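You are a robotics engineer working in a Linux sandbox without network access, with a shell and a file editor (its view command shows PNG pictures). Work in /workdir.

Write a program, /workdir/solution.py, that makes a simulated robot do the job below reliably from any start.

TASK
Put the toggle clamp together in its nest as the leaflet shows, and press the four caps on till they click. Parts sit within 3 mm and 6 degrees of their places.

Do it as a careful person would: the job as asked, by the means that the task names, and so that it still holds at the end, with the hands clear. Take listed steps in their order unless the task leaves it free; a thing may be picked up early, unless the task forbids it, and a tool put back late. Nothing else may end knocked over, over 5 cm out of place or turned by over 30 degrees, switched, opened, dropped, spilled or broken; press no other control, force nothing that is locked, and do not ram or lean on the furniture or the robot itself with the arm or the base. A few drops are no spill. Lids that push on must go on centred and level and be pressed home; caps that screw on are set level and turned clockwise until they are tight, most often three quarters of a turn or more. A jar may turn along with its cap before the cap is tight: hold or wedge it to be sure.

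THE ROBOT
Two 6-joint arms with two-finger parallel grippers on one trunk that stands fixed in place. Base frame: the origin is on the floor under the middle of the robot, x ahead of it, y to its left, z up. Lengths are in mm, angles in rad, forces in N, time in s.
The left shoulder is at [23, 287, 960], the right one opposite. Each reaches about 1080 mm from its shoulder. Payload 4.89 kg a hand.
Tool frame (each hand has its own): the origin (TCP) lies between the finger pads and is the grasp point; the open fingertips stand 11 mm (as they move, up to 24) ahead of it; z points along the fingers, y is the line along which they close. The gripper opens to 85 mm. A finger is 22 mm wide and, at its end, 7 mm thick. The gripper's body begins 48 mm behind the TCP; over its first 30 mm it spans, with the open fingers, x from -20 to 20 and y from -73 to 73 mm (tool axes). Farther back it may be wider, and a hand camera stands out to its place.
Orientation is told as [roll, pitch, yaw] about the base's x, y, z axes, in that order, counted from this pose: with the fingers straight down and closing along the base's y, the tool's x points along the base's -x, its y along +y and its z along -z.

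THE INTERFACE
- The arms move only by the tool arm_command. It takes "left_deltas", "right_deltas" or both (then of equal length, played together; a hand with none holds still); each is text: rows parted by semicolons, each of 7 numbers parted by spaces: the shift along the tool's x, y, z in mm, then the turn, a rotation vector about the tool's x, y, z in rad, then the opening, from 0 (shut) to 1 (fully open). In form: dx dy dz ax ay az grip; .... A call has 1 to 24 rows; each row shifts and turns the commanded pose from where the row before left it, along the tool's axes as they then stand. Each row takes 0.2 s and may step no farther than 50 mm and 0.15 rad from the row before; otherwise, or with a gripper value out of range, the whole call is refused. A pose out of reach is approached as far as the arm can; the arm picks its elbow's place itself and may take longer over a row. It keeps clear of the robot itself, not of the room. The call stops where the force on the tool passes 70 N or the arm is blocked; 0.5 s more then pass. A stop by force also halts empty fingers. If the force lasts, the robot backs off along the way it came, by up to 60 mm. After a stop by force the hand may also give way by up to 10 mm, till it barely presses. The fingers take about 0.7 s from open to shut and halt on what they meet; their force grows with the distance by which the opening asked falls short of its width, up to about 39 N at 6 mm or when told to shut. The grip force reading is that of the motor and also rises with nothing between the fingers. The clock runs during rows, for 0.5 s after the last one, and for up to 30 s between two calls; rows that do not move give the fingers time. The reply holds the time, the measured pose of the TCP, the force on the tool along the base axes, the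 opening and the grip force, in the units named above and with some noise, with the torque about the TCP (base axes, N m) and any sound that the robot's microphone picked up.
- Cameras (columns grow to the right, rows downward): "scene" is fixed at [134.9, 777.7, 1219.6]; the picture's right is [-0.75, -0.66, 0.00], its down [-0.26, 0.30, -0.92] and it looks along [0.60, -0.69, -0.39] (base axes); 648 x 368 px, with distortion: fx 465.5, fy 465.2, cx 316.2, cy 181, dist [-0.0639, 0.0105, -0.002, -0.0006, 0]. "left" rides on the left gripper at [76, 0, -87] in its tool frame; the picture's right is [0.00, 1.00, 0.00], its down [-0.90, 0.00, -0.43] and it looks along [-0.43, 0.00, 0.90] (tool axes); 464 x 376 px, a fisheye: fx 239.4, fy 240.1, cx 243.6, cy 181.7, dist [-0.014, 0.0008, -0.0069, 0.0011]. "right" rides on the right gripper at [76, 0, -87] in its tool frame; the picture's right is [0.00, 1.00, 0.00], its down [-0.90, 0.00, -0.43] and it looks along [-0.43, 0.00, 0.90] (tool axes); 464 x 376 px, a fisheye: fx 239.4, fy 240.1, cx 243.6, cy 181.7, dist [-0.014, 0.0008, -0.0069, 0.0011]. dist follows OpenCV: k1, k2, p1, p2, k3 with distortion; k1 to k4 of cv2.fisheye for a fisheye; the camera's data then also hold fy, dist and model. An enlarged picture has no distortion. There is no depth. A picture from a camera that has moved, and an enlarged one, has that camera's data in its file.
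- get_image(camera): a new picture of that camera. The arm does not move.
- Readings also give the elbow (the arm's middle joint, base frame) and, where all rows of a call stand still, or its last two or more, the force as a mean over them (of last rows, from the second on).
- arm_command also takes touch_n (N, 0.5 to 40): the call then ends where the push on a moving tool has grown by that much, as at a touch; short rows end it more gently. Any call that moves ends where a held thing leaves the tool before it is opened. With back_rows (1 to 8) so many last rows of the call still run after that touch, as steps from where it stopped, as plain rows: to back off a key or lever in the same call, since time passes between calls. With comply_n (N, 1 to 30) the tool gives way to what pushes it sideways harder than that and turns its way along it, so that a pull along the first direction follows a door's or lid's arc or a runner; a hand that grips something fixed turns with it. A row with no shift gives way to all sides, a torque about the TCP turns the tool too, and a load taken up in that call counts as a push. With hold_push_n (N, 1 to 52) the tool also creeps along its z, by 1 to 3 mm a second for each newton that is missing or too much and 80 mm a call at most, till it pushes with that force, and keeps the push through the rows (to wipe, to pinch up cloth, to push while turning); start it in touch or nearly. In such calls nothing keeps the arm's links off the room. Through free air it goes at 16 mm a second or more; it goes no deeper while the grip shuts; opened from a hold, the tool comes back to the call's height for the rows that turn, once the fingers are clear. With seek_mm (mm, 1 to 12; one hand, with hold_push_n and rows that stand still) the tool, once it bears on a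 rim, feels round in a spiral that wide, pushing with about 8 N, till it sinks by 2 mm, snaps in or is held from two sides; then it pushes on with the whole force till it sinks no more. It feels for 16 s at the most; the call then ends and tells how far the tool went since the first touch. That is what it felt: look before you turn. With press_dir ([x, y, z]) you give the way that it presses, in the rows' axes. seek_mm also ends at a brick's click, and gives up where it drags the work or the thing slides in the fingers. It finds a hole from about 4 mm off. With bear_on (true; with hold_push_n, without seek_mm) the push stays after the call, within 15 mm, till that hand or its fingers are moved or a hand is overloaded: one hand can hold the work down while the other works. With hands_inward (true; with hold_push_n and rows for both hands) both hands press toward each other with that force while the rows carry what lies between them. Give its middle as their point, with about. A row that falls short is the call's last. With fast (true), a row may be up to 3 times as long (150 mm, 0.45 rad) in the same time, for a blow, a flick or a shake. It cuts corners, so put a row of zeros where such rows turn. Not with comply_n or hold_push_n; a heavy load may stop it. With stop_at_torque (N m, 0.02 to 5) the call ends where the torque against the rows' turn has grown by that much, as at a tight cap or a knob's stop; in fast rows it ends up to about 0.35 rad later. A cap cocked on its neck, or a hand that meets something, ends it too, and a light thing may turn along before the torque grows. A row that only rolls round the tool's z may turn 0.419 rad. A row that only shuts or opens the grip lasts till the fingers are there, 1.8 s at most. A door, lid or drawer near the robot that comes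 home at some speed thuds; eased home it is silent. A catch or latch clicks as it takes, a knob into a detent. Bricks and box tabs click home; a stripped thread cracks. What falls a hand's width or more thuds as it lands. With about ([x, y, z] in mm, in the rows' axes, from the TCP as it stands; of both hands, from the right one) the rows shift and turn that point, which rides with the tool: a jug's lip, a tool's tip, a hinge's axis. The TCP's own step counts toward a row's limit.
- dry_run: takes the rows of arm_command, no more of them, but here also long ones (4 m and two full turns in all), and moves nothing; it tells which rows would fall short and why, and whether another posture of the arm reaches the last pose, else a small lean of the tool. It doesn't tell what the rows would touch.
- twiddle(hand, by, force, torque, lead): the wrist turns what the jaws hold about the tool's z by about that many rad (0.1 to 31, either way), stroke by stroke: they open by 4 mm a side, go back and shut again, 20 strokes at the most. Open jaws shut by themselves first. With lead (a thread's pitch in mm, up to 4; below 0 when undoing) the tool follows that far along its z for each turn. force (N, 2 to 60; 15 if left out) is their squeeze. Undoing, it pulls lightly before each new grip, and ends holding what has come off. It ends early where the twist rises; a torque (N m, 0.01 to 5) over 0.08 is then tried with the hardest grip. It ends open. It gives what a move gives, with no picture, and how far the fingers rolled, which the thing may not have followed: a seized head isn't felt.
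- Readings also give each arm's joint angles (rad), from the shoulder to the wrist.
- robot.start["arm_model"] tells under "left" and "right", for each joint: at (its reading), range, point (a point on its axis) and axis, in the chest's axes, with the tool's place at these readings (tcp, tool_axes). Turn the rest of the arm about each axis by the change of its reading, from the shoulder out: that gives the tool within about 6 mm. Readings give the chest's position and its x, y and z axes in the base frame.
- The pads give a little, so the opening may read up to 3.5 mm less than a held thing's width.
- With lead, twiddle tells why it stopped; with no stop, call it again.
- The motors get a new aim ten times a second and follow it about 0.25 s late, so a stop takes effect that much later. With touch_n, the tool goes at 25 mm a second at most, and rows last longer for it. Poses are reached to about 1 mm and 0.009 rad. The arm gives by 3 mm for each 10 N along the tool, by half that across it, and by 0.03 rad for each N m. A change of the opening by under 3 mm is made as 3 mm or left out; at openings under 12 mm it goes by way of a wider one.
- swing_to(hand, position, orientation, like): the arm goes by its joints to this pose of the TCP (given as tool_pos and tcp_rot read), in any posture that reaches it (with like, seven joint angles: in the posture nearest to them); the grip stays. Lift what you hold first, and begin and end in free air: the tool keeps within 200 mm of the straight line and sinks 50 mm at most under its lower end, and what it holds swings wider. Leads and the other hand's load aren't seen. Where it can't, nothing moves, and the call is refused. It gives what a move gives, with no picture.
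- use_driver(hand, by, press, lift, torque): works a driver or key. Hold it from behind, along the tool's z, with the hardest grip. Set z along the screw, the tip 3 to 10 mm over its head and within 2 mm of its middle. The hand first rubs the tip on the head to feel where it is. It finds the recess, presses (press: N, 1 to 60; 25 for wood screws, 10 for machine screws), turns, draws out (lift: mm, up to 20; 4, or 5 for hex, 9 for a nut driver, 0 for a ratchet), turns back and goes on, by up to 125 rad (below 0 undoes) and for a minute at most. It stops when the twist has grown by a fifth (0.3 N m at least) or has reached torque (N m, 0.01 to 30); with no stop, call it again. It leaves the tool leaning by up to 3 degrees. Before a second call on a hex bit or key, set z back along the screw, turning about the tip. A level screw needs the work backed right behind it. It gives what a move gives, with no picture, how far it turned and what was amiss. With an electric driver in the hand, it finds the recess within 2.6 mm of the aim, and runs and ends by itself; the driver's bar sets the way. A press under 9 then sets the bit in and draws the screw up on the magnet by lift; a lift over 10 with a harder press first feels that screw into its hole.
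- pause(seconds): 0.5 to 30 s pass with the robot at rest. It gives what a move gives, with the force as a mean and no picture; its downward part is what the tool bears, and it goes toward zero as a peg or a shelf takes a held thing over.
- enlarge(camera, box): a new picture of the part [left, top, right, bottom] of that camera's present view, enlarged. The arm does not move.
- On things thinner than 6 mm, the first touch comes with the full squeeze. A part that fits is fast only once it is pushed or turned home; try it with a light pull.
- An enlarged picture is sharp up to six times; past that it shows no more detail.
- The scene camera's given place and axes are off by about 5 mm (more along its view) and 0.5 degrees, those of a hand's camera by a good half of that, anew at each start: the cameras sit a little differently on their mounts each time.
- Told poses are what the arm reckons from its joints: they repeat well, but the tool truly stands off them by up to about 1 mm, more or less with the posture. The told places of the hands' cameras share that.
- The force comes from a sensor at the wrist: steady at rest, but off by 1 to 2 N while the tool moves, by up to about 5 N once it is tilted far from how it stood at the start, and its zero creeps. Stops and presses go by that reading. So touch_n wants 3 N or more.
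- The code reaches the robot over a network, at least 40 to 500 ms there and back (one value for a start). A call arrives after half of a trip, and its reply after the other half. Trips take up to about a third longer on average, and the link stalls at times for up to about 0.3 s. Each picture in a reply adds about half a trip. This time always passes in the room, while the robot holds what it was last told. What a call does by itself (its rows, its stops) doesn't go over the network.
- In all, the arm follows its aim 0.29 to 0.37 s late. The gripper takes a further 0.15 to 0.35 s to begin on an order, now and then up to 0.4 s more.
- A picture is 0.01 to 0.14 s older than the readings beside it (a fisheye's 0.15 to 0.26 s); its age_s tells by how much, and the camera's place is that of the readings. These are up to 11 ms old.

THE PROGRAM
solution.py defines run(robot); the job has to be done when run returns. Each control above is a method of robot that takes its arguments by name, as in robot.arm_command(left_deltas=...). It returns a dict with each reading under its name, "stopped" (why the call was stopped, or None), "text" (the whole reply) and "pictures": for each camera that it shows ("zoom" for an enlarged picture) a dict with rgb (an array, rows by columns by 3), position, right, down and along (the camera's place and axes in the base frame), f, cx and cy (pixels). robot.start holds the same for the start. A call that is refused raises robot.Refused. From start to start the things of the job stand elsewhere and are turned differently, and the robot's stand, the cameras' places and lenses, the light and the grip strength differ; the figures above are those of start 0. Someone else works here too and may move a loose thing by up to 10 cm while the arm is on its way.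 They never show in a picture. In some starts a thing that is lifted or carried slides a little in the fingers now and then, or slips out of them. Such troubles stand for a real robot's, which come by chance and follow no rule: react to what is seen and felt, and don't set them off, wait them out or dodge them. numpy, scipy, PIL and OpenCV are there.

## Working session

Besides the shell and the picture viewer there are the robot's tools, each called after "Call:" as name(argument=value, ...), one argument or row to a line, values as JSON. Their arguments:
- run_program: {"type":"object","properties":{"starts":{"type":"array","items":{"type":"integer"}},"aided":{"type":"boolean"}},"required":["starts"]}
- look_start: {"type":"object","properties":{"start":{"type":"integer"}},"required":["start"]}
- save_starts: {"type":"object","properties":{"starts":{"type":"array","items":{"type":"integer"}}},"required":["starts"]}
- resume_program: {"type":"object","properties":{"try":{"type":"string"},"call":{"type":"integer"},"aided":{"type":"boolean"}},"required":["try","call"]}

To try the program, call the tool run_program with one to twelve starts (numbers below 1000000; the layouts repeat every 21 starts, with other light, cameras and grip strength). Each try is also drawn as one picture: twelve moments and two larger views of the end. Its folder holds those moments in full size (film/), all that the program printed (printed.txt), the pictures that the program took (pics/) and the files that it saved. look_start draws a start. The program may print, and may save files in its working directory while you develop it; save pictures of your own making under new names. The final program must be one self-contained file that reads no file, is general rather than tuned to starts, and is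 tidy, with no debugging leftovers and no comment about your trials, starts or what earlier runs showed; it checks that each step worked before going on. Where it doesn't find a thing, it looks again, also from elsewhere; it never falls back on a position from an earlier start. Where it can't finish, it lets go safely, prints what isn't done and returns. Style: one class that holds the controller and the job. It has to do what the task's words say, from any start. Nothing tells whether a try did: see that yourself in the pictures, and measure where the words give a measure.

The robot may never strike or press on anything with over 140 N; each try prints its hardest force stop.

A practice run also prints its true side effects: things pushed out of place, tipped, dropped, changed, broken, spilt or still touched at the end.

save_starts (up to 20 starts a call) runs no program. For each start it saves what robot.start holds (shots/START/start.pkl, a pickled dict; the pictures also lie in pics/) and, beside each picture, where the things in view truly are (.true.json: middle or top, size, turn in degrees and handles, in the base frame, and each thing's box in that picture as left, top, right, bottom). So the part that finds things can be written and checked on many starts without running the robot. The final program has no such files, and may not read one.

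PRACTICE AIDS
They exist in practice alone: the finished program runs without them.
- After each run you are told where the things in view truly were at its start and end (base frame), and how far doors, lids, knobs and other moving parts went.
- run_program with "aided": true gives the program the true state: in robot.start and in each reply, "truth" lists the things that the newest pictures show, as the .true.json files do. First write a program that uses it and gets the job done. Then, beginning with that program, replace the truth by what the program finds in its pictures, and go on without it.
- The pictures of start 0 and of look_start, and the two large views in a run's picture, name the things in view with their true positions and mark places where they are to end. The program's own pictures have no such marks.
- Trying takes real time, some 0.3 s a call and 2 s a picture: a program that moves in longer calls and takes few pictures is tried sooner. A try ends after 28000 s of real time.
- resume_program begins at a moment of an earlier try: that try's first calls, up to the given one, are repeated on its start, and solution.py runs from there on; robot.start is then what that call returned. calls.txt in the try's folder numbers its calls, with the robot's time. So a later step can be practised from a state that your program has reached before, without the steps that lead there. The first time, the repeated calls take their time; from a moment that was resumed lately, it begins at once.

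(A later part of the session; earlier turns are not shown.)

```bash
cd /workdir; cat src/50_finding.py src/60_planning.py
```

```text
    # ------------------------------------------------------------ finding the parts

    def cells(self, points):
        """Where points lie in a map of heights."""
        spots = np.clip(points[..., :2] - self.bench[0] + 20.5, 0, (1259, 759)).astype(int)
        return spots[..., 0], spots[..., 1]

    def heights(self, things):
        """A map of the bench with these things on it, a cell a millimetre."""
        result = np.full((1260, 760), -PLATE, np.float32)
        for thing in things:
            points = carry(thing.frame, thing.form.skin)
            np.maximum.at(result, self.cells(points), np.float32(points[:, 2]))
        return result

    def fixtures(self):
        return [self.nest] + [thing for thing in self.things if thing.name in FIXTURES]

    def neighbours(self, thing):
        """The other things that may hide some of a thing."""
        return [other for other in [self.nest, *self.things] if other is not thing and
                length(middle_of(other) - middle_of(thing)) < other.form.radius + thing.form.radius]

    def blobs(self, view, wood=False):
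        """The patches of a view that no known thing explains, the largest first; with wood, the wooden ones."""
        centre = on_level(view, [np.divide(view.rgb.shape[1::-1], 2)], 0)[0]
        shrink = min(1.0, 1.1 / pixels_per_mm(view, centre))
        small = cv2.resize(view.smooth, None, fx=shrink, fy=shrink, interpolation=cv2.INTER_AREA)
        pixels = (np.indices(small.shape[:2]).reshape(2, -1).T[:, ::-1] + 0.5) / shrink - 0.5
        places = on_level(view, pixels, -PLATE)
        free = (places[:, :2] > self.bench[0] + 8).all(1) & (places[:, :2] < self.bench[1] - 15).all(1)
        free = (free & ~behind_gripper(view, places, 2.5)).reshape(small.shape[:2])
        surfaces = []
        for thing in [self.leaflet, self.nest, *self.things]:
            if not in_picture(view, project(view, carry(thing.frame, thing.form.sparse))).any():
                continue
            for plain in (True, False):
                skins = [solid.skin for solid in thing.form.solids if plain == (solid.colour in ("wood", "blue"))]
                if skins:
                    cover = silhouette(view, carry(thing.frame, np.vstack(skins)), shrink)
                    cv2.fillPoly(cover, cv2.findContours(cover, cv2.RETR_EXTERNAL, cv2.CHAIN_APPROX_SIMPLE)[0], 1)
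                    inner = cv2.erode(cover, disc(2)) > (not plain)
                    free &= inner | (cv2.dilate(cover, disc(6 if thing is self.leaflet else 2.5)) == 0)
                    surfaces.append(inner)
        surfaces.append(~np.any([~free, *surfaces], 0))
        if wood:
            odd = free & surfaces[-1] & (likeness(view, small, "wood") > 0.5)
        else:
            odd = np.any([standing_out(np.dstack(tints(view, small)), free & surface) for surface in surfaces], 0)
        odd = cv2.morphologyEx(cv2.morphologyEx(np.uint8(odd), cv2.MORPH_CLOSE, disc(1)), cv2.MORPH_OPEN, disc(1.5))
        count, labels = cv2.connectedComponents(odd)
        found = []
        for mask in (labels == label for label in range(1, count)):
            spots = on_level(view, pixels[mask.ravel()], 0)
            area = mask.sum() / (shrink * pixels_per_mm(view, spots.mean(0))) ** 2
            if area > (2500 if wood else 40):
                found.append(SimpleNamespace(view=view, mask=mask, shrink=shrink, area=area, centre=spots.mean(0),
                                             extent=np.ptp(spots[:, :2], axis=0) / 2, colours=small[mask],
                                             cut=mask[[0, -1]].any() or mask[:, [0, -1]].any()))
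        return sorted(found, key=lambda blob: -blob.area)

    def postures(self, name, level):
        """The ways in which a part may rest on a level."""
        form, result = self.shapes[name], []
        for tilt in TILTS.get(name, (0,)):
            rotation = turn(x=np.radians(tilt))
            count = 1 if name in SMALL and tilt in (0, 180) else 24 if name in SMALL else 48
            rise = level - (form.skin @ rotation[2]).min()
            result += [pose(rise * UP, turn(z=yaw) @ rotation) for yaw in circle(count)]
        return result

    def lay_down(self, thing, ground, eye):
        """Move a thing along the line of sight till it rests on the ground."""
        for _ in range(2):
            points, sight = carry(thing.frame, thing.form.sparse), eye - middle_of(thing)
            lowest = carry(thing.frame, thing.form.skin)[:, 2].min()
            rise = max(np.max(ground[self.cells(points)] - points[:, 2]) - 0.5, ground[self.cells(points)].min() - lowest)
            thing.frame = shifted(thing.frame, rise * sight / sight[2])

    def refine(self, thing, views, reaches=None):
        """Fit a resting thing to the views that show it (without reaches, thoroughly) and note how well they bear it out."""
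        corners = carry(thing.frame, thing.form.sparse[::len(thing.form.sparse) // 40 | 1])
        shares = np.array([visible(view, corners).mean() for view in views])
        views = [view for view, share in zip(views, shares) if share > 0.25 * shares.max()]
        shares, others = shares[shares > 0.25 * shares.max()], self.neighbours(thing)
        height, tilt = (6, 0.12) if thing.name == "lower cheek" else (0.3, 0.002 if thing.name in (*SMALL, *FIXTURES) else 0.03)
        spread = np.array([4, 4, height, tilt, tilt, 0.2])
        if reaches is None:
            match(thing, views, spread / 2, spread * (1, 1, 1, 1, 1, 0.3), others)
        else:
            fit(thing, views, spread, reaches, others)
        marks = [agreement(view, thing, others) for view in views]
        thing.edges, thing.colours = np.average(marks, 0, shares) if views else (0.0, 0.0)

    def identify(self, blob, names, views):
        """The thing that best explains a blob, if any does."""
        view, found = blob.view, []
        eye = view.camera[:3, 3]
        ground = cv2.erode(self.heights(self.fixtures()), disc(2))
        for name in names:
            form, level = self.shapes[name], -PLATE if name in FIXTURES else min(ground[self.cells(blob.centre)], 0)
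            centre = eye + (blob.centre - eye) * (eye[2] - level - min(form.radius, 6)) / eye[2]
            step = np.clip(form.radius / 25, 0.7, 4)
            reach = np.minimum(blob.extent, 60) + (0.7 * form.radius if blob.cut or name not in SMALL else 6)
            frames = []
            for _, frame in search(view, form, self.postures(name, level), centre, reach, step):
                alike = [other for other in frames if abs(other[2, 2] - frame[2, 2]) < 0.5]
                if len(alike) < 3 - (name in SMALL) and all(pose_gap(form, frame, other) > 0.4 * form.radius for other in alike):
                    frames.append(frame)
            if name in FIXTURES:
                frames += [frame @ pose(rotation=turn(z=np.pi)) for frame in frames]
            for frame in frames:
                thing = self.thing(name, frame)
                if name not in FIXTURES:
                    self.lay_down(thing, ground, eye)
                self.refine(thing, views, np.array([2.5, 2, 1.4, 1, 0.7]) * step)
                cover = silhouette(view, carry(thing.frame, form.skin), blob.shrink) > 0
                thing.overlap = (cover & blob.mask).sum() / (cover | blob.mask).sum()
                thing.merit = thing.edges + 0.6 * thing.colours + 0.6 * thing.overlap - 0.15 * (thing.frame[2, 2] < -0.5)
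                found.append(thing)
        found = [thing for thing in found if thing.edges > 0.55 and thing.overlap > 0.25 and thing.merit > 1.25]
        best = max(found, key=lambda thing: thing.merit, default=None)
        if best is not None and best.name == "rest":
            best.frame = max((best.frame @ pose((x, 0, 0)) for x in range(-90, 91, 3)),
                             key=lambda frame: sum(woodiness(view, carry(frame, best.form.sparse[::5])) for view in views))
            self.refine(best, views, (5, 3, 2))
        elif best is not None and best.name == "lower cheek":
            self.refine(best, views)
        return best

    def suspects(self, blob):
        """The names of the parts that a blob's size and colours allow."""
        area = {material: blob.area * likeness(blob.view, blob.colours, material).mean()
                for material in ("steel", "red", "brass", "bronze", "dark")}
        small = blob.area < 1200
        allowed = {"pin": small and area["brass"] > 15, "bush": small and area["bronze"] + area["dark"] > 15,
                   "cap": small and area["dark"] > 30, "link": area["brass"] + area["steel"] * small > 120,
                   "handle": area["red"] > 200, "spindle": area["steel"] > 200, "arm": area["steel"] > 500,
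                   "lower cheek": area["steel"] > 900, "upper cheek": area["steel"] > 900}
        return [name for name in allowed if allowed[name]]

    def take_stock(self, views):
        """Add to the known things all that the views show; return the blobs that stay unexplained."""
        for wood in (True, False):
            pending, riddles = {id(view): self.blobs(view, wood) for view in views}, []
            while any(pending.values()):
                blob = max((blobs[0] for blobs in pending.values() if blobs), key=lambda blob: blob.area / (1 + 3 * blob.cut))
                thing = self.identify(blob, FIXTURES if wood else self.suspects(blob), views)
                if thing is None or not self.admit(thing):
                    riddles.append(pending[id(blob.view)].pop(0))
                    continue
                for view in views:
                    if visible(view, carry(thing.frame, thing.form.sparse)).any():
                        pending[id(view)] = [new for new in self.blobs(view, wood) if not any(
                            old.view is view and (old.mask & new.mask).sum() > 0.8 * old.mask.sum() for old in riddles)]
        return riddles

    def admit(self, thing):
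        """Take a thing into the stock, unless a known one fills its place."""
        if any(other.name == thing.name and length(middle_of(other) - middle_of(thing)) < 8 for other in self.things):
            return False
        self.things.append(thing)
        return True

    def forget(self, thing):
        self.things = [other for other in self.things if other is not thing]

    def review(self, views):
        """Bring the stock up to date with what the views show."""
        doubted = []
        for thing in [thing for thing in self.things if not thing.fitted]:
            points = carry(thing.frame, thinned(thing.form.sparse, 5))
            if max(visible(view, points).mean() for view in views) > (0.3 if thing.name in FIXTURES else 0.85):
                self.refine(thing, views, (3, 2, 1.4, 1, 0.7))
                if thing.name not in FIXTURES and (thing.edges < 0.8 or thing.colours < 0.3 or "cheek" in thing.name):
                    doubted.append(thing)
        for thing in doubted:
            self.forget(thing)
        self.take_stock(views)
        for thing in doubted:
            taken = any(length(middle_of(other) - middle_of(thing)) < 0.8 * thing.form.radius for other in self.loose())
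            if thing.edges > 0.55 and thing.colours > 0.3 and not taken:
                self.things.append(thing)
            elif not taken:
                self.lost.append(middle_of(thing))

    def overlook(self, point, sight=-UP):
        wishes = {"aside": (0.14,), "sight": sight}
        return self.go_and_look(self.best_hand(point, 380, **wishes), point, 150, 380, **wishes)

    def survey(self, sight=-UP):
        """Look over the whole bench."""
        views = [self.overlook(tile, sight) for tile in self.tiles()]
        self.find_bench(views)
        self.find_leaflet(views, 3)
        self.review(views)

    def inspect(self, part, hand):
        """Look closely at a part and around it; a cheek also from its tip's side, where its flange shows."""
        sights = [-UP] + [unit(-UP - 0.7 * part.frame[:3, 1])] * ("cheek" in part.name)
        radius = part.form.radius
        views = [self.go_and_look(hand, middle_of(part), radius + 28, 170 + radius, sight=sight) for sight in sights]
        self.review(views)
        return views

    def spare(self, name):
        """How many more loose parts of a kind are known than are needed."""
        return sum(thing.name == name for thing in self.loose()) - sum(step[0] == name for step in self.steps_left())

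    def look_for(self, enough):
        """Look for parts till there are enough: among kinds that seem too many, where one went missing, all over the bench."""
        for sight in (None, (0.3, 0.4, -1), (-0.4, 0.2, -1), (0, 0, -1)):
            if sight is not None and not enough():
                self.survey(unit(np.array(sight)))
            for thing in sorted(self.loose(), key=lambda thing: thing.edges + thing.colours):
                if not enough() and self.spare(thing.name) > 0:
                    self.inspect(thing, self.best_hand(middle_of(thing), 220))
            while self.lost and not enough():
                self.review([self.overlook(self.lost.pop())])
        return enough()

    # ------------------------------------------------------------ planning

    def obstacles(self, *ignored):
        """Maps of the heights of all things but the ignored ones, each with the things made wider by some more."""
        heights = self.heights([thing for thing in [self.nest, *self.things] if all(thing is not i for i in ignored)])
        return [cv2.dilate(heights, disc(radius)) for radius in (0, 1, 2.2, 5)]

    def crowding(self, tools, skin, maps):
        """The cost of how near a skin comes to the obstacles at these poses."""
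        points = carry_all(np.float32(tools), np.float32(skin))
        cells = self.cells(points)
        gaps = np.array([(points[..., 2] - heights[cells]).min(1) for heights in maps])
        return np.where(gaps[0] < 0.4, np.inf, 0.4 * ramp(gaps[0], 2, 0.4) + (2, 0.8, 0.3) @ (gaps[1:] < 0.4))

    def strain(self, hand, tools, width, maps, thorough):
        """The cost of bringing the gripper down to these poses: of its fingertips alone, or thoroughly."""
        costs = np.full(len(tools), np.inf)
        tilt = np.arccos(np.clip(-tools[:, 2, 2], -1, 1))
        good = np.flatnonzero((tilt < 1.2) & (np.abs(tools[:, 2, 1]) < 0.45))
        if len(good):
            (low, easy), (high, easy_above) = (self.joints(hand, at) for at in (tools[good], self.above(tools[good], width)))
            easy &= easy_above & (np.abs(low - high)[:, 5] < 1)
            good, low, high = good[easy], low[easy], high[easy]
        if len(good):
            skin = gripper_skin(width) if thorough else fingertip_corners(width)
            costs[good] = (self.crowding(tools[good], skin, maps) + 0.6 * tilt[good] + 0.4 * ramp(low[:, 2], 0.55, 0.28)
                           + 0.08 * np.abs(low[:, 5]))
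            if thorough:
                room = np.minimum(*(self.arm_clearance(hand, joints)[0] for joints in (low, high)))
                sight = carry_all(tools[good], np.linspace(0.2, 0.9, 30)[:, None] * self.mount[hand][:3, 3])
                blind = (sight[..., 2] < maps[-1][self.cells(sight)]).any(1)
                costs[good] += np.where(room < 4, np.inf, ramp(room, 25, 4)) + 0.8 * blind + self.bad_luck(tools[good])
        return costs

    def bad_luck(self, tools):
        """The cost of poses that are like ones at which something has failed."""
        return sum(ramp(length((tools - tool)[:, :3, 3], axis=1), 20, 8) * ramp(length((tools - tool)[:, :3, :3], axis=(1, 2)), 1, 0)
                   for tool in self.setbacks)

    def above(self, tools, width):
        """The poses straight above these at which the gripper may travel."""
        corners = np.vstack([box_skin(corners, 200) for corners in gripper_boxes(width)])
        lowest = (tools[..., 2, :3] @ corners.T).min(-1) + tools[..., 2, 3]
        return shifted(tools, np.maximum(CRUISE + 12 - lowest, 30)[..., None] * UP)

    def least_strain(self, hand, frames, costs, holds, width, maps, limits):
        """For each hold: the least cost of having a part at one of the frames, if under its limit, and at which."""
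        tools, columns = frames[:, None] @ holds, np.arange(len(holds))
        totals, unsure = np.full(tools.shape[:2], np.inf), costs[:, None] < limits
        totals[unsure] = costs[np.nonzero(unsure)[0]] + self.strain(hand, tools[unsure], width, maps, False)
        while True:
            rows = totals.argmin(0)
            new = unsure[rows, columns] & (totals[rows, columns] < limits)
            if not new.any():
                return totals[rows, columns], rows
            at = rows[new], columns[new]
            totals[at], unsure[at] = costs[at[0]] + self.strain(hand, tools[at], width, maps, True), False

    def best_move(self, part, goals, goal_costs, maps, final):
        """The best way for one hand to take a part and set it down at one of the goals, if there is one.

        A small part may be let go a little above its goal where the fingers need the room.
        """
        falls = np.array([0, 3, 6] if part.name == "bush" or part.name == "cap" and not final else [0])
        sources, ends = twins(part.name, part.frame), np.vstack([shifted(goals, fall * UP) for fall in falls])
        end_costs = np.add.outer(0.25 * falls, np.broadcast_to(goal_costs, len(goals))).ravel()
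        best, least = None, 100.0
        for hand, holds in product(self.hands, self.holds[part.name] + ([] if final else self.rough_holds[part.name])):
            for batch in np.array_split(np.argsort(holds.costs), len(holds.costs) // 100 + 1):
                tools, totals = holds.tools[batch], holds.costs[batch]
                taking, source = self.least_strain(hand, sources, np.zeros(len(sources)), tools, holds.width, maps,
                                                   least - totals - end_costs.min())
                placing, end = self.least_strain(hand, ends, end_costs, tools, holds.width, maps, least - totals - taking)
                k = np.argmin(totals + taking + placing)
                if totals[k] + taking[k] + placing[k] < least:
                    least, (fall, goal) = totals[k] + taking[k] + placing[k], divmod(end[k], len(goals))
                    best = SimpleNamespace(part=part, hand=hand, cost=least, width=holds.width, hold=tools[k],
                                           source=sources[source[k]], goal=goals[goal], fall=falls[fall], final=final)
        return best

    def free_places(self, part):
        """Poses at which a part can rest on the open bench in front of the nest, and their costs."""
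        room = cv2.distanceTransform(np.uint8(self.obstacles(part)[0] <= -PLATE), cv2.DIST_L2, 3)
        spots = at_height(np.mgrid[-300:301:15, self.bench[0, 1] + 45:-50:12].reshape(2, -1).T, 0)
        afar = sum(ramp(length(carry(inverse(self.base[hand]), spots)[:, :2] - ARM_BASE[hand][:2], axis=1), 780, 1000)
                   for hand in self.hands) + length(spots - (40, -100, 0), axis=1) / 700
        frames, costs, seat = [], [], next(seat for name, seat in STEPS if name == part.name)
        for posture in self.postures(part.name, -PLATE)[::1 if part.name in SMALL else 2]:
            points = carry(posture, thinned(part.form.sparse, 6))
            points = points - points.mean(0) * (1, 1, 0) + spots[:, None]
            clear = np.minimum(room[self.cells(points)], points[..., 1] - self.bench[0, 1] - 15).min(1)
            spot = np.argmin(afar + 2 * ramp(clear, 45, 15) + 100 * (clear < 15))
            frame = shifted(posture, points[spot, 0] - carry(posture, thinned(part.form.sparse, 6)[0]))
            askew = Rotation.from_matrix(twins(part.name, frame)[:, :3, :3] @ seat[:3, :3].T).magnitude().min()
            if clear[spot] >= 15:
                frames += list(twins(part.name, frame))
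                costs += [afar[spot] + (3 if part.name in SMALL else 0.5) * askew] * (len(frames) - len(costs))
        return np.array(frames), costs

    def aside(self, part, *ignored):
        """The best way to put a part down where both hands can take it, turned as nearly as may be like its seat."""
        return self.best_move(part, *self.free_places(part), self.obstacles(part, *ignored), False)

    def plan(self, part, seat, choosy=True):
        """The next move that brings a part to its seat or nearer to it; without a seat, out of the way."""
        direct = None if seat is None else self.best_move(part, twins(part.name, seat), 0, self.obstacles(part), True)
        if direct is not None and (direct.cost < 3 or not choosy):
            return direct
        moves = [move for move in (direct, self.aside(part)) if move is not None]
        if moves:
            return min(moves, key=lambda move: move.cost - 1.2 * move.final)
        for other in sorted(self.loose(), key=lambda other: length(middle_of(other) - middle_of(part)))[1:4]:
            if self.aside(part, other) is not None:
                return self.aside(other)
        return None

    def loose(self):
        return [thing for thing in self.things if thing.name not in FIXTURES and not thing.fitted]
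```

```bash
cd /workdir; cat src/70_job.py src/90_run.py
```

```text
    # ------------------------------------------------------------ handling

    def gripping(self, hand):
        """Whether the fingers still stand as far apart as the held part is wide."""
        return max(0.4, self.held.width - 4.5) < self.opening(hand) < self.held.width + 4

    def kept(self, hand):
        """Whether the hand still has its part; if not, note where to look for it."""
        if self.held is not None and not self.gripping(hand):
            self.lost.append(self.tool(hand)[:3, 3] * (1, 1, 0))
            self.held = None
        return self.held is not None

    def release(self, hand):
        width, self.held = self.held.width, None
        self.set_gap(hand, width + 2 * PLAY)
        self.withdraw(hand, width)

    def withdraw(self, hand, width):
        """Rise from among the parts, at first along the fingers' faces."""
        tool = self.tool(hand)
        top = self.above(tool, width) if self.held is None else self.above_with_load(tool)
        start = shifted(tool, 12 * along_pads(tool))
        top[:2, 3] = start[:2, 3]
        self.send(hand, [*np.linspace(tool, start, 4)[1:], *np.linspace(start, top, int(length(top - start) / 15) + 2)[1:]])

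    def above_with_load(self, tool):
        lowest = carry(tool @ self.held.in_hand, self.held.form.sparse)[:, 2].min()
        return max(self.above(tool, self.held.width), shifted(tool, (CRUISE - lowest) * UP), key=lambda frame: frame[2, 3])

    def pinpoint(self, part, hand, views):
        """Look at a part from just over its grasp; return whether it still lies as the views showed it."""
        view, before = self.look(hand, middle_of(part), min(part.form.radius + 10, 70)), part.frame
        if len(seen_outline(view, part, [thing for thing in self.things if thing.fitted])[0]) < 15:
            return True
        tilt = 0.1 if part.name == "lower cheek" else 0.002 if part.name in SMALL else 0.015
        match(part, [*views, view], (2, 2, 1, tilt, tilt, 0.05), (3, 3, 4, 0.1, 0.1, 0.05), self.neighbours(part))
        edges, colours = agreement(view, part, self.neighbours(part))
        return edges > 0.5 and colours > 0.2 and pose_gap(part.form, before, part.frame) < 5

    def reach_for(self, move, views):
        """Bring the open fingers around a part; return whether they got there."""
        hand, part = move.hand, move.part
        grasp = part.frame @ move.hold
        near = shifted(grasp, 10 * along_pads(grasp))
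        self.gap[hand] = move.width + 2 * PLAY
        self.travel(hand, shifted(self.above(grasp, move.width), (near - grasp)[:3, 3] * (1, 1, 0)))
        if self.slide(hand, near, 5, touch_n=TOUCH) or not self.pinpoint(part, hand, views):
            return False
        grasp = part.frame @ move.hold
        self.slide(hand, shifted(grasp, 6 * along_pads(grasp)), 2)
        if part.name == "link" or part.name == "lower cheek" and not move.final:  # thin, so held as low as may be
            self.slide(hand, shifted(grasp, -4.5 * UP), 0.6, touch_n=3)
        elif self.slide(hand, grasp, 1, touch_n=TOUCH):
            self.slide(hand, shifted(self.tool(hand), 0.5 * UP))
        return (self.tool(hand) - grasp)[2, 3] < (0.8 if part.name == "link" else 2)

    def pick(self, move, views):
        """Take a part and lift it; return whether the hand has it."""
        hand, part = move.hand, move.part
        part.frame = move.source
        if not self.reach_for(move, views):
            self.withdraw(hand, move.width)
            return False
        self.set_gap(hand, 0)
        part.in_hand, part.width, part.move = inverse(self.tool(hand)) @ part.frame, move.width, move
        part.in_hand[1] = inverse(move.hold)[1]
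        part.in_hand[:3, :3] = Rotation.from_matrix(part.in_hand[:3, :3]).as_matrix()
        self.held = part
        if not self.gripping(hand):
            self.release(hand)
            return False
        self.forget(part)
        self.withdraw(hand, move.width)
        return self.kept(hand)

    def check_hold(self, hand):
        """See how the part sits in the fingers, in which it may have slid; return whether that is clear."""
        part, tool = self.held, self.tool(hand)
        part.frame = tool @ part.in_hand
        view = self.look(hand, middle_of(part), min(part.form.radius + 30, 80))
        across, sight = tool[:3, 1], middle_of(part) - view.camera[:3, 3]
        depth = unit(sight - across * (across @ sight))
        tilt = 0.005 if part.name in ROUND else 0.02
        share = match(part, [view], (0.8, 0.6, 0.15, tilt, tilt, 0.01), (5, 0.6, 5, 0.02, 0.2, 0.02),
                      axes=np.c_[np.cross(across, depth), across, depth])
        if share > 0.6:
            part.in_hand = inverse(tool) @ part.frame
        return share > 0.6

    def hover(self, hand, goal, height):
        """Carry the held part to a height over a goal; return whether the hand still has it."""
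        tool = goal @ inverse(self.held.in_hand)
        self.travel(hand, self.above_with_load(tool))
        if self.kept(hand):
            self.slide(hand, shifted(tool, height * UP), 5, touch_n=TOUCH)
        return self.kept(hand)

    def set_down(self, hand, goal, fall=0):
        """Lower the held part till it rests at a goal, or is a fall above it, and let go of it."""
        part = self.held
        if self.hover(hand, goal, fall + 12):
            self.slide(hand, shifted(goal @ inverse(part.in_hand), (fall - 1 if fall else -5) * UP), 0.8, touch_n=TOUCH)
        if self.kept(hand):
            part.frame = self.tool(hand) @ part.in_hand
            self.things.append(part)
            self.release(hand)
        else:
            self.withdraw(hand, part.width)

    def insert(self, hand, goal, entry):
        """Lower the held part from the height entry into its seat, feeling for it; return whether it went in."""
        part = self.held
        tool = goal @ inverse(part.in_hand)

        def short():
            return self.kept(hand) and (self.tool(hand) - tool)[2, 3] > 3.5
        self.slide(hand, shifted(tool, (entry + 3) * UP), 2, touch_n=TOUCH)
        if part.name == "spindle":  # it would turn in the fingers under a push, so it tries places along its axis
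            for offset in (0, 0.9, -0.9, 1.8, -1.8):
                if short():
                    trial = shifted(tool, offset * goal[:3, 2])
                    self.slide(hand, shifted(self.tool(hand), 2.5 * UP), 1)
                    self.slide(hand, shifted(trial, (entry + 1) * UP), 1)
                    self.slide(hand, shifted(trial, -UP), 0.6, touch_n=3)
        else:
            self.slide(hand, shifted(tool, -UP), 1.2, touch_n=5)
            if short():
                self.press(hand, 10, 4, seek_mm=3)
        if short() or not self.kept(hand):
            return False
        if part.name not in ROUND:  # a small stir frees a hole that hangs on the taper of its pin
            here = self.tool(hand)
            self.send(hand, [shifted(here, spot) for spot in at_height(ring(1.2, count=10), 0)] + [here] * 2)
        return True

    def press_cap(self, hand):
        """Press the held cap on; return whether it clicked."""
        before = self.clicks
        for force in (32, 45):
            if self.clicks == before:
                self.press(hand, force, 12)
        self.slide(hand, shifted(self.tool(hand), 0.3 * UP))
        return self.clicks > before

    def deliver(self, move):
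        """Fit the held part into its seat, or else put it back; return whether it is fitted."""
        hand, part, goal = move.hand, self.held, shifted(move.goal, move.fall * UP)
        entry = max({"pin": 20, "spindle": 43}.get(part.name, PIN_TIP) - goal[2, 3], 0)
        for _ in range(2):
            if not self.hover(hand, goal, entry + 8) or not self.check_hold(hand):
                break
            if pose_gap(part.form, part.in_hand, inverse(move.hold)) > 4 and np.isinf(
                    self.strain(hand, (goal @ inverse(part.in_hand))[None], move.width, self.obstacles(), True)[0]):
                break
            if self.insert(hand, goal, entry):
                part.clicked = part.name == "cap" and self.press_cap(hand)
                self.release(hand)
                part.frame = move.goal
                self.things.append(part)
                return self.confirm(part, hand)
            if not self.kept(hand):
                break
            self.withdraw(hand, move.width)
        self.withdraw(hand, move.width)
        if self.kept(hand):
            self.set_down(hand, move.source)
        return False

    def confirm(self, part, hand):
        """Look whether a part lies in its seat, and if it does not, where else."""
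        seat, views = part.frame, []
        for sight in ((0, 0.6, -1), (0.6, 0, -1), (-0.6, 0, -1)):
            part.frame = seat
            views.append(self.go_and_look(hand, middle_of(part), max(part.form.radius + 15, 50), 200, sight=unit(np.array(sight))))
            share = match(part, views, (0.7, 0.7, 1.5, 0.01, 0.01, 0.015), (2, 2, 8, 0.15, 0.15, 0.03), self.neighbours(part))
            if share > 0.75 - 0.1 * (len(views) - 1) and lies_in(part, seat):
                part.frame, part.fitted = seat, True
                return True
        if share < 0.6:
            self.forget(part)
            self.lost.append(middle_of(part))
        return False

    # ------------------------------------------------------------ the job

    def in_the_way(self):
        """The loose parts, other than pins, that lie where the clamp is to be."""
        return [thing for thing in self.loose() if thing.name != "pin" and
                (np.abs(carry(thing.frame, thing.form.sparse)[:, :2] - (5, 30)) < (150, 65)).all(1).any()]

    def next_move(self, name, seat, choosy):
        """The part to handle next for a step, and how, if there is a way."""
        while self.lost:
            self.review([self.overlook(self.lost.pop())])
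        if not self.look_for(lambda: any(thing.name == name for thing in self.loose())):
            raise RuntimeError(f"no {name} is to be seen")
        wanted = sorted((thing for thing in self.loose() if thing.name == name), key=lambda thing: length(middle_of(thing)))
        strays = [thing for thing in self.in_the_way() if thing is not wanted[0] and
                  sum(length(tool[:3, 3] - middle_of(thing)) < 25 for tool in self.setbacks) < 5]
        for part, goal in [*((stray, None) for stray in strays), *((part, seat) for part in wanted)]:
            move = self.plan(part, goal, choosy)
            if move is not None:
                return move.part, move
        return wanted[0], None

    def fit_part(self, name, seat):
        """Do one step of the leaflet. Every part is looked at closely before it is taken."""
        inspected, detours = None, 0
        for _ in range(30):
            part, move = self.next_move(name, seat, detours == 0)
            hand = self.best_hand(middle_of(part), 200) if move is None else move.hand
            if inspected is None or inspected.hand != hand or length(inspected.point - middle_of(part)) > 15:
                inspected = SimpleNamespace(hand=hand, point=middle_of(part), views=self.inspect(part, hand))
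                continue
            if move is None:
                break
            views, inspected = inspected.views, None
            if not self.pick(move, views):
                self.setbacks.append(move.source @ move.hold)
                continue
            if not move.final:
                self.set_down(hand, move.goal, move.fall)
                detours += part.name == name
            elif self.deliver(move):
                return
            else:
                self.setbacks.append(move.goal @ move.hold)
        raise RuntimeError(f"the {name} could not be fitted")

    def prepare(self):
        self.find_workplace()
        for hand in HANDS:
            self.calibrate(hand)
        if not self.hands:
            raise RuntimeError("no hand has a clear view of the nest")
        self.survey()
        for hand in self.hands:
            self.feel_bench(hand)
        self.look_for(lambda: all(self.spare(name) >= 0 for name in GRIPS))

    def assemble(self):
        for name, seat in self.steps_left():
            self.fit_part(name, self.arm_shift() @ seat if name == "spindle" else seat)

    def steps_left(self):
        return STEPS[sum(thing.fitted for thing in self.things):]

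    def arm_shift(self):
        """How the arm, which has play on its pins, lies off its seat."""
        arm = next(thing for thing in self.things if thing.name == "arm" and thing.fitted)
        seat, end = arm.frame, carry(arm.frame, (115, -2, 12))
        view = self.go_and_look(next(iter(self.hands)), end, 50, 190)
        fit(arm, [view], (0.3, 1.5, 0.05, 1e-3, 1e-3, 0.015), (2.5, 2, 1.4, 1, 0.7, 0.5), self.neighbours(arm))
        found, arm.frame = arm.frame, seat
        return pose(carry(found, (130.4, -2, 6)) - carry(seat, (130.4, -2, 6)))

    def let_go(self):
        """Put a held part back where it was taken, or else down where it is."""
        if self.held is None:
            return
        hand = self.held.move.hand
        try:
            self.set_down(hand, self.held.move.source)
        except (RuntimeError, self.robot.Refused):
            if self.kept(hand):
                self.slide(hand, shifted(self.tool(hand), -(self.tool(hand)[2, 3] + PLATE) * UP), 4, touch_n=TOUCH)
                self.lost.append(self.tool(hand)[:3, 3] * (1, 1, 0))
                self.release(hand)

    def attempt(self, *tasks):
        """Do some tasks in turn; return whether all of them ended well."""
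        try:
            for task in tasks:
                task()
        except (RuntimeError, self.robot.Refused) as trouble:
            print(f"Trouble: {trouble}.")
            return False
        return True

    def run(self):
        if any(self.attempt(self.prepare) for _ in range(2)):
            if not self.attempt(self.assemble):
                any(self.attempt(self.let_go, self.survey, self.assemble) for _ in range(2))
            self.attempt(self.let_go, lambda: self.travel(HANDS[0], self.parking(HANDS[0])))
        undone = [f"fit the {name}" for name, _ in self.steps_left()]
        undone += ["click a cap home" for thing in self.things if thing.name == "cap" and thing.fitted and not thing.clicked]
        print(f"Not done: {', '.join(undone)}." if undone else "The clamp is assembled and its four caps have clicked.")


def run(robot):
    ClampAssembler(robot).run()
```

```bash
cd /workdir; cat src/40_looking.py; cat dev/evalplan.py dev/lib.py dev/build.sh
```

```text
    # ------------------------------------------------------------ looking

    def view_of(self, picture, camera):
        view = SimpleNamespace(
            name=camera, told=camera_pose(picture), rgb=picture["rgb"], model=picture.get("model"), dist=picture.get("dist"),
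            fx=picture["f"], fy=picture.get("fy", picture["f"]), cx=picture["cx"], cy=picture["cy"],
            smooth=cv2.GaussianBlur(np.float32(picture["rgb"]), (0, 0), 0.7), bench_colour=self.bench_colour[camera],
            gap=self.opening(camera) if camera in HANDS else None)
        self.locate(view)
        return view

    def locate(self, view):
        """Set a view's camera and gripper in the nest's frame."""
        view.camera = self.base[view.name] @ view.told @ self.correction[view.name]
        view.tool = self.base[view.name] @ view.told @ inverse(self.mount[view.name]) if view.name in HANDS else None

    def balance(self, view):
        """Learn the colour of the bench top from a view, if it shows enough of it."""
        low, high = self.bench + [[20], [-20]]
        points = at_height(np.mgrid[low[0]:high[0]:6, low[1]:high[1]:6].reshape(2, -1).T, -PLATE)
        points = points[visible(view, points)]
        if len(points) > 30:
            colours = np.log(sample(view.smooth, project(view, points)[None])[0] + 4)
            off = colours - self.bench_colour[view.name]
            alike = (np.ptp(off, axis=1) < 0.2) & (np.abs(off.mean(1)) < 0.45)
            if alike.mean() > 0.25:
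                view.bench_colour = self.bench_colour[view.name] = np.median(colours[alike], 0)

    def wide_view(self, camera):
        view = self.view_of(self.robot.get_image(camera=camera)["pictures"][camera], camera)
        if self.bench is not None:
            self.balance(view)
        return view

    def look(self, hand, target, radius):
        """An enlarged picture of what lies within radius of a point."""
        whole = self.view_of(self.robot.start["pictures"][hand], hand)
        whole.camera = self.tool(hand) @ self.mount[hand] @ self.correction[hand]
        centre, half = project(whole, target), whole.fx * np.arctan(radius / length(target - whole.camera[:3, 3]))
        size = np.array(whole.rgb.shape[1::-1])
        corners = np.r_[np.clip(centre - half, 0, size - 20), np.clip(centre + half, 20, size)]
        view = self.view_of(self.robot.enlarge(camera=hand, box=[int(c) for c in corners])["pictures"]["zoom"], hand)
        self.balance(view)
        return view

    def viewpoint(self, hand, target, distance, sight=-UP, heading=None, aside=(0.0, 0.15, 0.35)):
        """The cost and the pose of the best place from which to see a point along a line of sight.

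        heading is the wanted turn of the tool about the vertical; aside are the angles from the tool's axis,
        toward the fingers, at which the camera may see the point.
        """
        leans = [turn(*lean * np.array([np.cos(a), np.sin(a)])) for lean in np.arange(0.15, 1, 0.15) for a in circle(12)]
        spins = circle(16)
        rotations = (np.array([np.eye(3), *leans])[:, None] @ turns(spins, 2) @ FINGERS_DOWN).reshape(-1, 3, 3)
        sights = np.vstack([rotations @ (-np.sin(a), 0, np.cos(a)) for a in aside])
        tools = np.tile(np.eye(4), (len(sights), 1, 1))
        tools[:, :3, :3] = np.tile(rotations, (len(aside), 1, 1))
        tools[:, :3, 3] = target - distance * sights - tools[:, :3, :3] @ self.mount[hand][:3, 3]
        joints, easy = self.joints(hand, tools)
        costs = np.arccos(np.clip(sights @ sight, -1, 1))
        if heading is None:
            costs += 0.1 * np.abs(joints - self.joints(hand, self.tool(hand)[None])[0])[:, 3:].sum(1)
        else:
            costs += 1 - np.cos(np.resize(spins, len(costs)) - heading)
        order = np.flatnonzero(easy)[np.argsort(costs[easy])]
        for batch in np.array_split(order, len(order) // 150 + 1) if len(order) else ():
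            room, lowest = self.arm_clearance(hand, joints[batch])
            free = batch[(room > 15) & (lowest > CRUISE)]
            if len(free):
                return costs[free[0]], tools[free[0]]
        return np.inf, None

    def go_and_look(self, hand, target, radius, distance, **wishes):
        for farther in (0, 40, 100):
            tool = self.viewpoint(hand, target, distance + farther, **wishes)[1]
            if tool is not None:
                self.travel(hand, tool)
                return self.look(hand, target, radius)
        raise RuntimeError(f"the {hand} hand cannot look at {np.round(target)}")

    # ------------------------------------------------------------ the workplace

    def find_nest(self, views):
        """Find the blue plate, and make its frame the one in which all poses are told."""
        for view in views:
            self.base[view.name] = np.eye(4)
            self.locate(view)
        centre = np.array([700.0, 0.0, NOMINAL_BENCH_HEIGHT + PLATE])
        postures = [pose(centre, turn(z=yaw)) for yaw in np.radians(np.arange(-170, -5, 6))]
        found = [self.thing("nest", frame) for view in views
                 for _, frame in search(view, self.nest.form, postures, centre, (500, 900), 5)[:1]]
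        for nest in found:
            fit(nest, views, (20, 20, 0.1, 1e-4, 1e-4, 0.1), (12, 8, 5))
        merits = [np.mean([agreement(view, nest)[1] for view in views]) for nest in found]
        if max(merits) < 0.2:
            return False
        self.base = {camera: inverse(found[np.argmax(merits)].frame) for camera in self.base}
        for view in views:
            self.locate(view)
        return True

    def find_bench(self, views):
        """Find the edges of the bench to which the nest is bolted."""
        bench = self.thing("bench", np.eye(4))
        fit(bench, views, (15, 15, 0.1, 1e-4, 1e-4, 0.005), (30, 15, 8))
        self.bench = np.array([bench.form.points.min(0), bench.form.points.max(0)])[:, :2] + bench.frame[:2, 3]
        for view in views:
            self.balance(view)
        return max(agreement(view, bench)[1] for view in views) > 0.2

    def find_leaflet(self, views, step):
        """Find the leaflet, which leans back on its stand, by its pale rim: within some steps of where it is thought to be."""
        rim, ways = trace(LEAFLET_OUTLINE, 20)
        pairs = np.stack([at_height(rim + 0.7 * side * ways[:, ::-1] * (-1, 1), 0) for side in (step, -step)])
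        places = self.leaflet.frame[:3, 3] + step * at_height(np.mgrid[-30:31, -20:21].reshape(2, -1).T * (1, 0.7), 0)
        best = (0.0, self.leaflet.frame)
        for yaw in np.arange(-8, 9) * step / 145:
            rotation, merit = turn(z=yaw) @ self.leaflet.frame[:3, :3], 0
            for view in views:
                pixels = project(view, pairs[:, None] @ rotation.T + places[:, None])
                within, without = (sample(view.smooth[..., 2], side) + 4 for side in pixels)
                merit += (ramp(np.log(within / without), 0.05, 0.5) * in_picture(view, pixels).all(0)).mean(1) / len(views)
            best = max(best, (merit.max(), pose(places[merit.argmax()], rotation)), key=lambda result: result[0])
        self.leaflet.frame = best[1]
        fit(self.leaflet, views, (step, step, 1e-3, 0.01, 0.01, 0.02), (step, 0.6 * step, 0.4 * step))
        return best[0] > 0.2

    def find_workplace(self):
        views = [self.view_of(picture, camera) for camera, picture in self.robot.start["pictures"].items()]
        for _ in range(3):
            self.leaflet = self.thing("leaflet", pose((0, 245, -PLATE), turn(x=LEAFLET_SLOPE)))
            if self.find_nest(views) and self.find_bench(views) and self.find_leaflet(views, 10):
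                return
            for hand in HANDS:
                tool = self.tool(hand)
                self.slide(hand, pose(tool[:3, 3] + 40 * UP, tool[:3, :3] @ turn(y=0.2)))
            views = [self.wide_view(camera) for camera in self.base]
        raise RuntimeError("the nest, the bench or the leaflet is not to be seen")

    def calibrate(self, hand):
        """Look at the nest from several sides to learn where it stands and how the hand's camera sits."""
        target = np.array([35.0, 35.0, 15.0])
        if self.viewpoint(hand, target, 230)[0] > 0.7:
            return
        sides = ((0, 0, 1.6), (0, 0.7, 1.6), (0.6, 0, 0.2), (-0.4, 0, 0.2), (-0.6, 0, 2.9), (0.4, 0, 2.9))
        for distance in (200, 240):
            views = [self.go_and_look(hand, target, 85, distance, sight=unit(np.array([x, y, -1])), heading=heading)
                     for x, y, heading in sides]
            nest = self.thing("nest", np.eye(4))
            correction = fit_camera(nest, views)
            if sorted(agreement(view, nest)[0] for view in views)[1] > 0.65:
                self.base[hand] = inverse(nest.frame) @ self.base[hand]
                self.correction[hand] = self.correction[hand] @ correction
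                self.hands[hand] = views
                return

    def feel_bench(self, hand):
        """Touch the bench, whose height pictures tell less well, and set the hand's camera by it."""
        self.gap[hand] = gap = 20.0
        spots = at_height(np.mgrid[-150:151:30, -170:-59:22].reshape(2, -1).T, fingertip(gap) - PLATE)
        tools = np.array([pose(spot, turn(z=yaw) @ FINGERS_DOWN) for spot in spots for yaw in circle(4)])
        costs = self.strain(hand, shifted(tools, 3 * UP), gap, self.obstacles(), True) + length(tools[:, :2, 3], axis=1) / 1000
        for tool in tools[np.argsort(costs)[:min(np.isfinite(costs).sum(), 15):5]]:
            self.travel(hand, self.above(tool, gap))
            if not self.slide(hand, shifted(tool, 5 * UP), 5, touch_n=TOUCH):
                self.slide(hand, shifted(tool, -4 * UP), 0.5, touch_n=3)
                self.slide(hand, shifted(self.tool(hand), -1.5 * UP))
            rise = (self.tool(hand) - tool)[2, 3]
            self.withdraw(hand, gap)
            if abs(rise) < 2:
                views, nest = self.hands[hand], self.thing("nest", np.eye(4))
                self.base[hand] = shifted(self.base[hand], -rise * UP)
                for view in views:
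                    self.locate(view)
                fit(nest, views, (3, 3, 1e-3, 1e-4, 1e-4, 0.02), (1.5, 1, 0.7, 0.5, 0.5), camera_spread=CAMERA_SPREAD)
                self.correction[hand] = inverse(self.base[hand] @ views[0].told) @ views[0].camera
                self.base[hand] = inverse(nest.frame) @ self.base[hand]
                break
        self.gap[hand] = FULL_GAP

    def tiles(self):
        """Points of the bench from which pictures cover all that the hands can reach."""
        low, high = self.bench
        columns = np.linspace(low[0] + 200, high[0] - 175, 5)
        return [np.array([x, y, -PLATE]) for k, x in enumerate(columns) for y in (low[1] + 135, low[1] + 360)[::(-1) ** k]]

    def best_hand(self, target, distance, **wishes):
        """The hand that can best look at a point."""
        return min(self.hands, key=lambda hand: self.viewpoint(hand, target, distance, **wishes)[0]
                   + length(carry(inverse(self.base[hand]), target) - ARM_BASE[hand]) / 2000)
exec(open('/workdir/dev/lib.py').read())
def say(m):
    a,b=m.source@m.hold,m.goal@m.hold
    tl=lambda T:np.degrees(np.arccos(-T[2,2]))
    return '%s%s%s %.1f(%.0f/%.0f)'%(m.part.name.replace(' cheek','')[:5],'' if m.final else '*',m.hand[0].upper(),m.cost,tl(a),tl(b))
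for r in sys.argv[1:]:
    c=restore(pickle.load(open(sorted(glob.glob(f'runs/{r}/s0*.pkl'))[0],'rb'))); t=time.time(); out=[]
    ch=sorted([t for t in c.things if 'cheek' in t.name],key=lambda t:-t.frame[0,3]+3*abs(t.frame[1,3]-45)+3*abs(t.frame[2,3]-16))
    if ch[0].name==ch[1].name:
        for t_,n in zip(ch,('upper cheek','lower cheek')): t_.name=n; t_.form=c.shapes[n]
    def do(part,seat,final):
        for _ in range(4):
            m=c.plan(part,seat if final else None,_==0)
            if m is None: out.append('FAIL '+part.name+str(middle_of(part).round())); part.frame=seat; part.fitted=True; return
            (m.cost>2.2 or not m.final or m.fall) and out.append(say(m)+'f'*bool(m.fall)); m.part.frame=m.goal
            if m.final: part.fitted=True
            if m.part is part and (m.final or not final): return
        out.append('LOOP')
    for th in c.in_the_way(): do(th,np.eye(4),False)
    for name,seat in STEPS:
        cands=[t for t in c.loose() if t.name==name]
        if not cands: out.append('none '+name); continue
        do(min(cands,key=lambda t:length(middle_of(t))),seat,True)
    print(r,'%.0fs'%(time.time()-t),' | '.join(out),flush=True)
import resource; print('peak MB', resource.getrusage(resource.RUSAGE_SELF).ru_maxrss//1024)
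import pickle,glob,time,json,sys
from PIL import Image
exec(compile(''.join(open(f).read() for f in sorted(glob.glob('/workdir/src/*.py'))),'src','exec'))
np.set_printoptions(precision=2,suppress=True,linewidth=200)
def overlay(view,things,S=1,cols=None):
    im=cv2.resize(view.rgb,None,fx=S,fy=S,interpolation=cv2.INTER_CUBIC)
    for t in things:
        p,_=seen_outline(view,t)
        for u in project(view,p): cv2.circle(im,tuple(np.int32((u+.5)*S*16-8)),8,(0,255,0),-1,cv2.LINE_AA,4)
    return im
def grid(ims,cols,out,scale=1):
    if scale!=1: ims=[cv2.resize(i,None,fx=scale,fy=scale,interpolation=cv2.INTER_AREA) for i in ims]
    h=max(i.shape[0] for i in ims);w=max(i.shape[1] for i in ims);rows=(len(ims)+cols-1)//cols
    M=np.zeros((rows*h,cols*w,3),np.uint8)
    for k,i in enumerate(ims): M[k//cols*h:k//cols*h+i.shape[0],k%cols*w:k%cols*w+i.shape[1]]=i
    Image.fromarray(M).save(out)
def yaw_of(T): return np.degrees(np.arctan2(T[1,0],T[0,0]))
class LazyHolds(dict):
    def __init__(s,table): s.table=table
    def __missing__(s,n):
        s[n]=[holds_for(n,_SH[n],g,0.4*(s.table is ROUGH_GRIPS)) for g in s.table.get(n,())]
        return s[n]
_HO=LazyHolds(GRIPS),LazyHolds(ROUGH_GRIPS)
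def restore(st, start=None):
    c=ClampAssembler.__new__(ClampAssembler)
    global _SH
    if '_SH' not in globals(): _SH=build_shapes()
    c.holds,c.rough_holds=_HO; c.shapes=_SH; c.robot=SimpleNamespace(start=start)
    for k in ('base','correction','bench','hands','bench_colour','gap','mount','readings'): setattr(c,k,st[k])
    c.hull=np.vstack([box_skin(corners, 40) for corners in gripper_boxes(FULL_GAP)])
    c.setbacks=st.get('setbacks',[]); c.nest=c.thing('nest',np.eye(4)); c.leaflet=c.thing('leaflet',st['leaflet'])
    def th(t): return SimpleNamespace(form=c.shapes[t['name']],**t)
    c.things=[th(t) for t in st['things']]; c.held=st['held'] and th(st['held'])
    return c
def load_view(f):
    d=pickle.load(open(f,'rb')); v=SimpleNamespace(**d['view']); v.smooth=cv2.GaussianBlur(np.float32(v.rgb),(0,0),0.7)
    return v,d['state']
def load_run(r):
    vs=[load_view(f)[0] for f in sorted(glob.glob(f'/workdir/runs/{r}/v*.pkl'))]
    c=restore(pickle.load(open(f'/workdir/runs/{r}/final.pkl','rb')))
    for v in vs: c.locate(v)
    return c,vs
NAMES={'pivot pin':'pin','push cap':'cap','bronze bush':'bush','clamp arm':'arm','clamp handle':'handle','clamp spindle':'spindle','toggle link':'link','lower base cheek':'lower cheek','upper base cheek':'upper cheek'}
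def truth(s,c):
    seen={}
    for cam in ('scene','left','right'):
        for t in json.load(open(f'/workdir/shots/{s}/pics/000_{cam}.true.json'))['things']:
            if t['name'] in NAMES: seen[(t['name'],tuple(t['centre']))]=SimpleNamespace(name=NAMES[t['name']],centre=carry(c.base['right'],t['centre']),tilt=t['tilt'],yaw=t['yaw'])
    return list(seen.values())
def load_things(c,r):
    c.things=[SimpleNamespace(form=c.shapes[t['name']],**{'set_aside':False,**t}) for t in pickle.load(open(f'/workdir/runs/{r}/things.pkl','rb'))]
def ortho_local(view,frame,z,x0,x1,y0,y1,ppm,step=10):
    x,y=np.meshgrid(np.arange(x0,x1,1/ppm),np.arange(y1,y0,-1/ppm))
    im=cv2.remap(view.rgb,*np.moveaxis(np.float32(project(view,carry(frame,np.stack([x,y,0*x+z],-1)))),-1,0),cv2.INTER_CUBIC)
    o=im.copy()
    for v in range(-300,301,step):
        X=int(round((v-x0)*ppm));Y=int(round((y1-v)*ppm))
        cv2.line(o,(X,0),(X,2000),(0,255,255),1);cv2.line(o,(0,Y),(2000,Y),(0,255,255),1)
    im=cv2.addWeighted(im,.7,o,.3,0)
    for v in range(-300,301,2*step):
        cv2.putText(im,str(v),(int((v-x0)*ppm)+1,10),0,.35,(0,0,255),1);cv2.putText(im,str(v),(1,int((y1-v)*ppm)-1),0,.35,(0,0,255),1)
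    return im
def old_views(c,run,names,hand):
    out=[]
    for n in names:
        p=list(pickle.load(open(f'/workdir/runs/{run}/{n}.pkl','rb'))['pictures'].values())[0]
        v=c.view_of(p,hand); v.gap=85; c.balance(v); out.append(v)
    return out
#!/bin/bash
# usage: dev/build.sh [harness]  -> solution.py (final form without an argument)
cd /workdir
if [ -n "$1" ]; then cat src/*.py dev/harness.py dev/$1.py > solution.py; else cat src/*.py > solution.py; fi
python -m py_compile solution.py && wc -l solution.py
```

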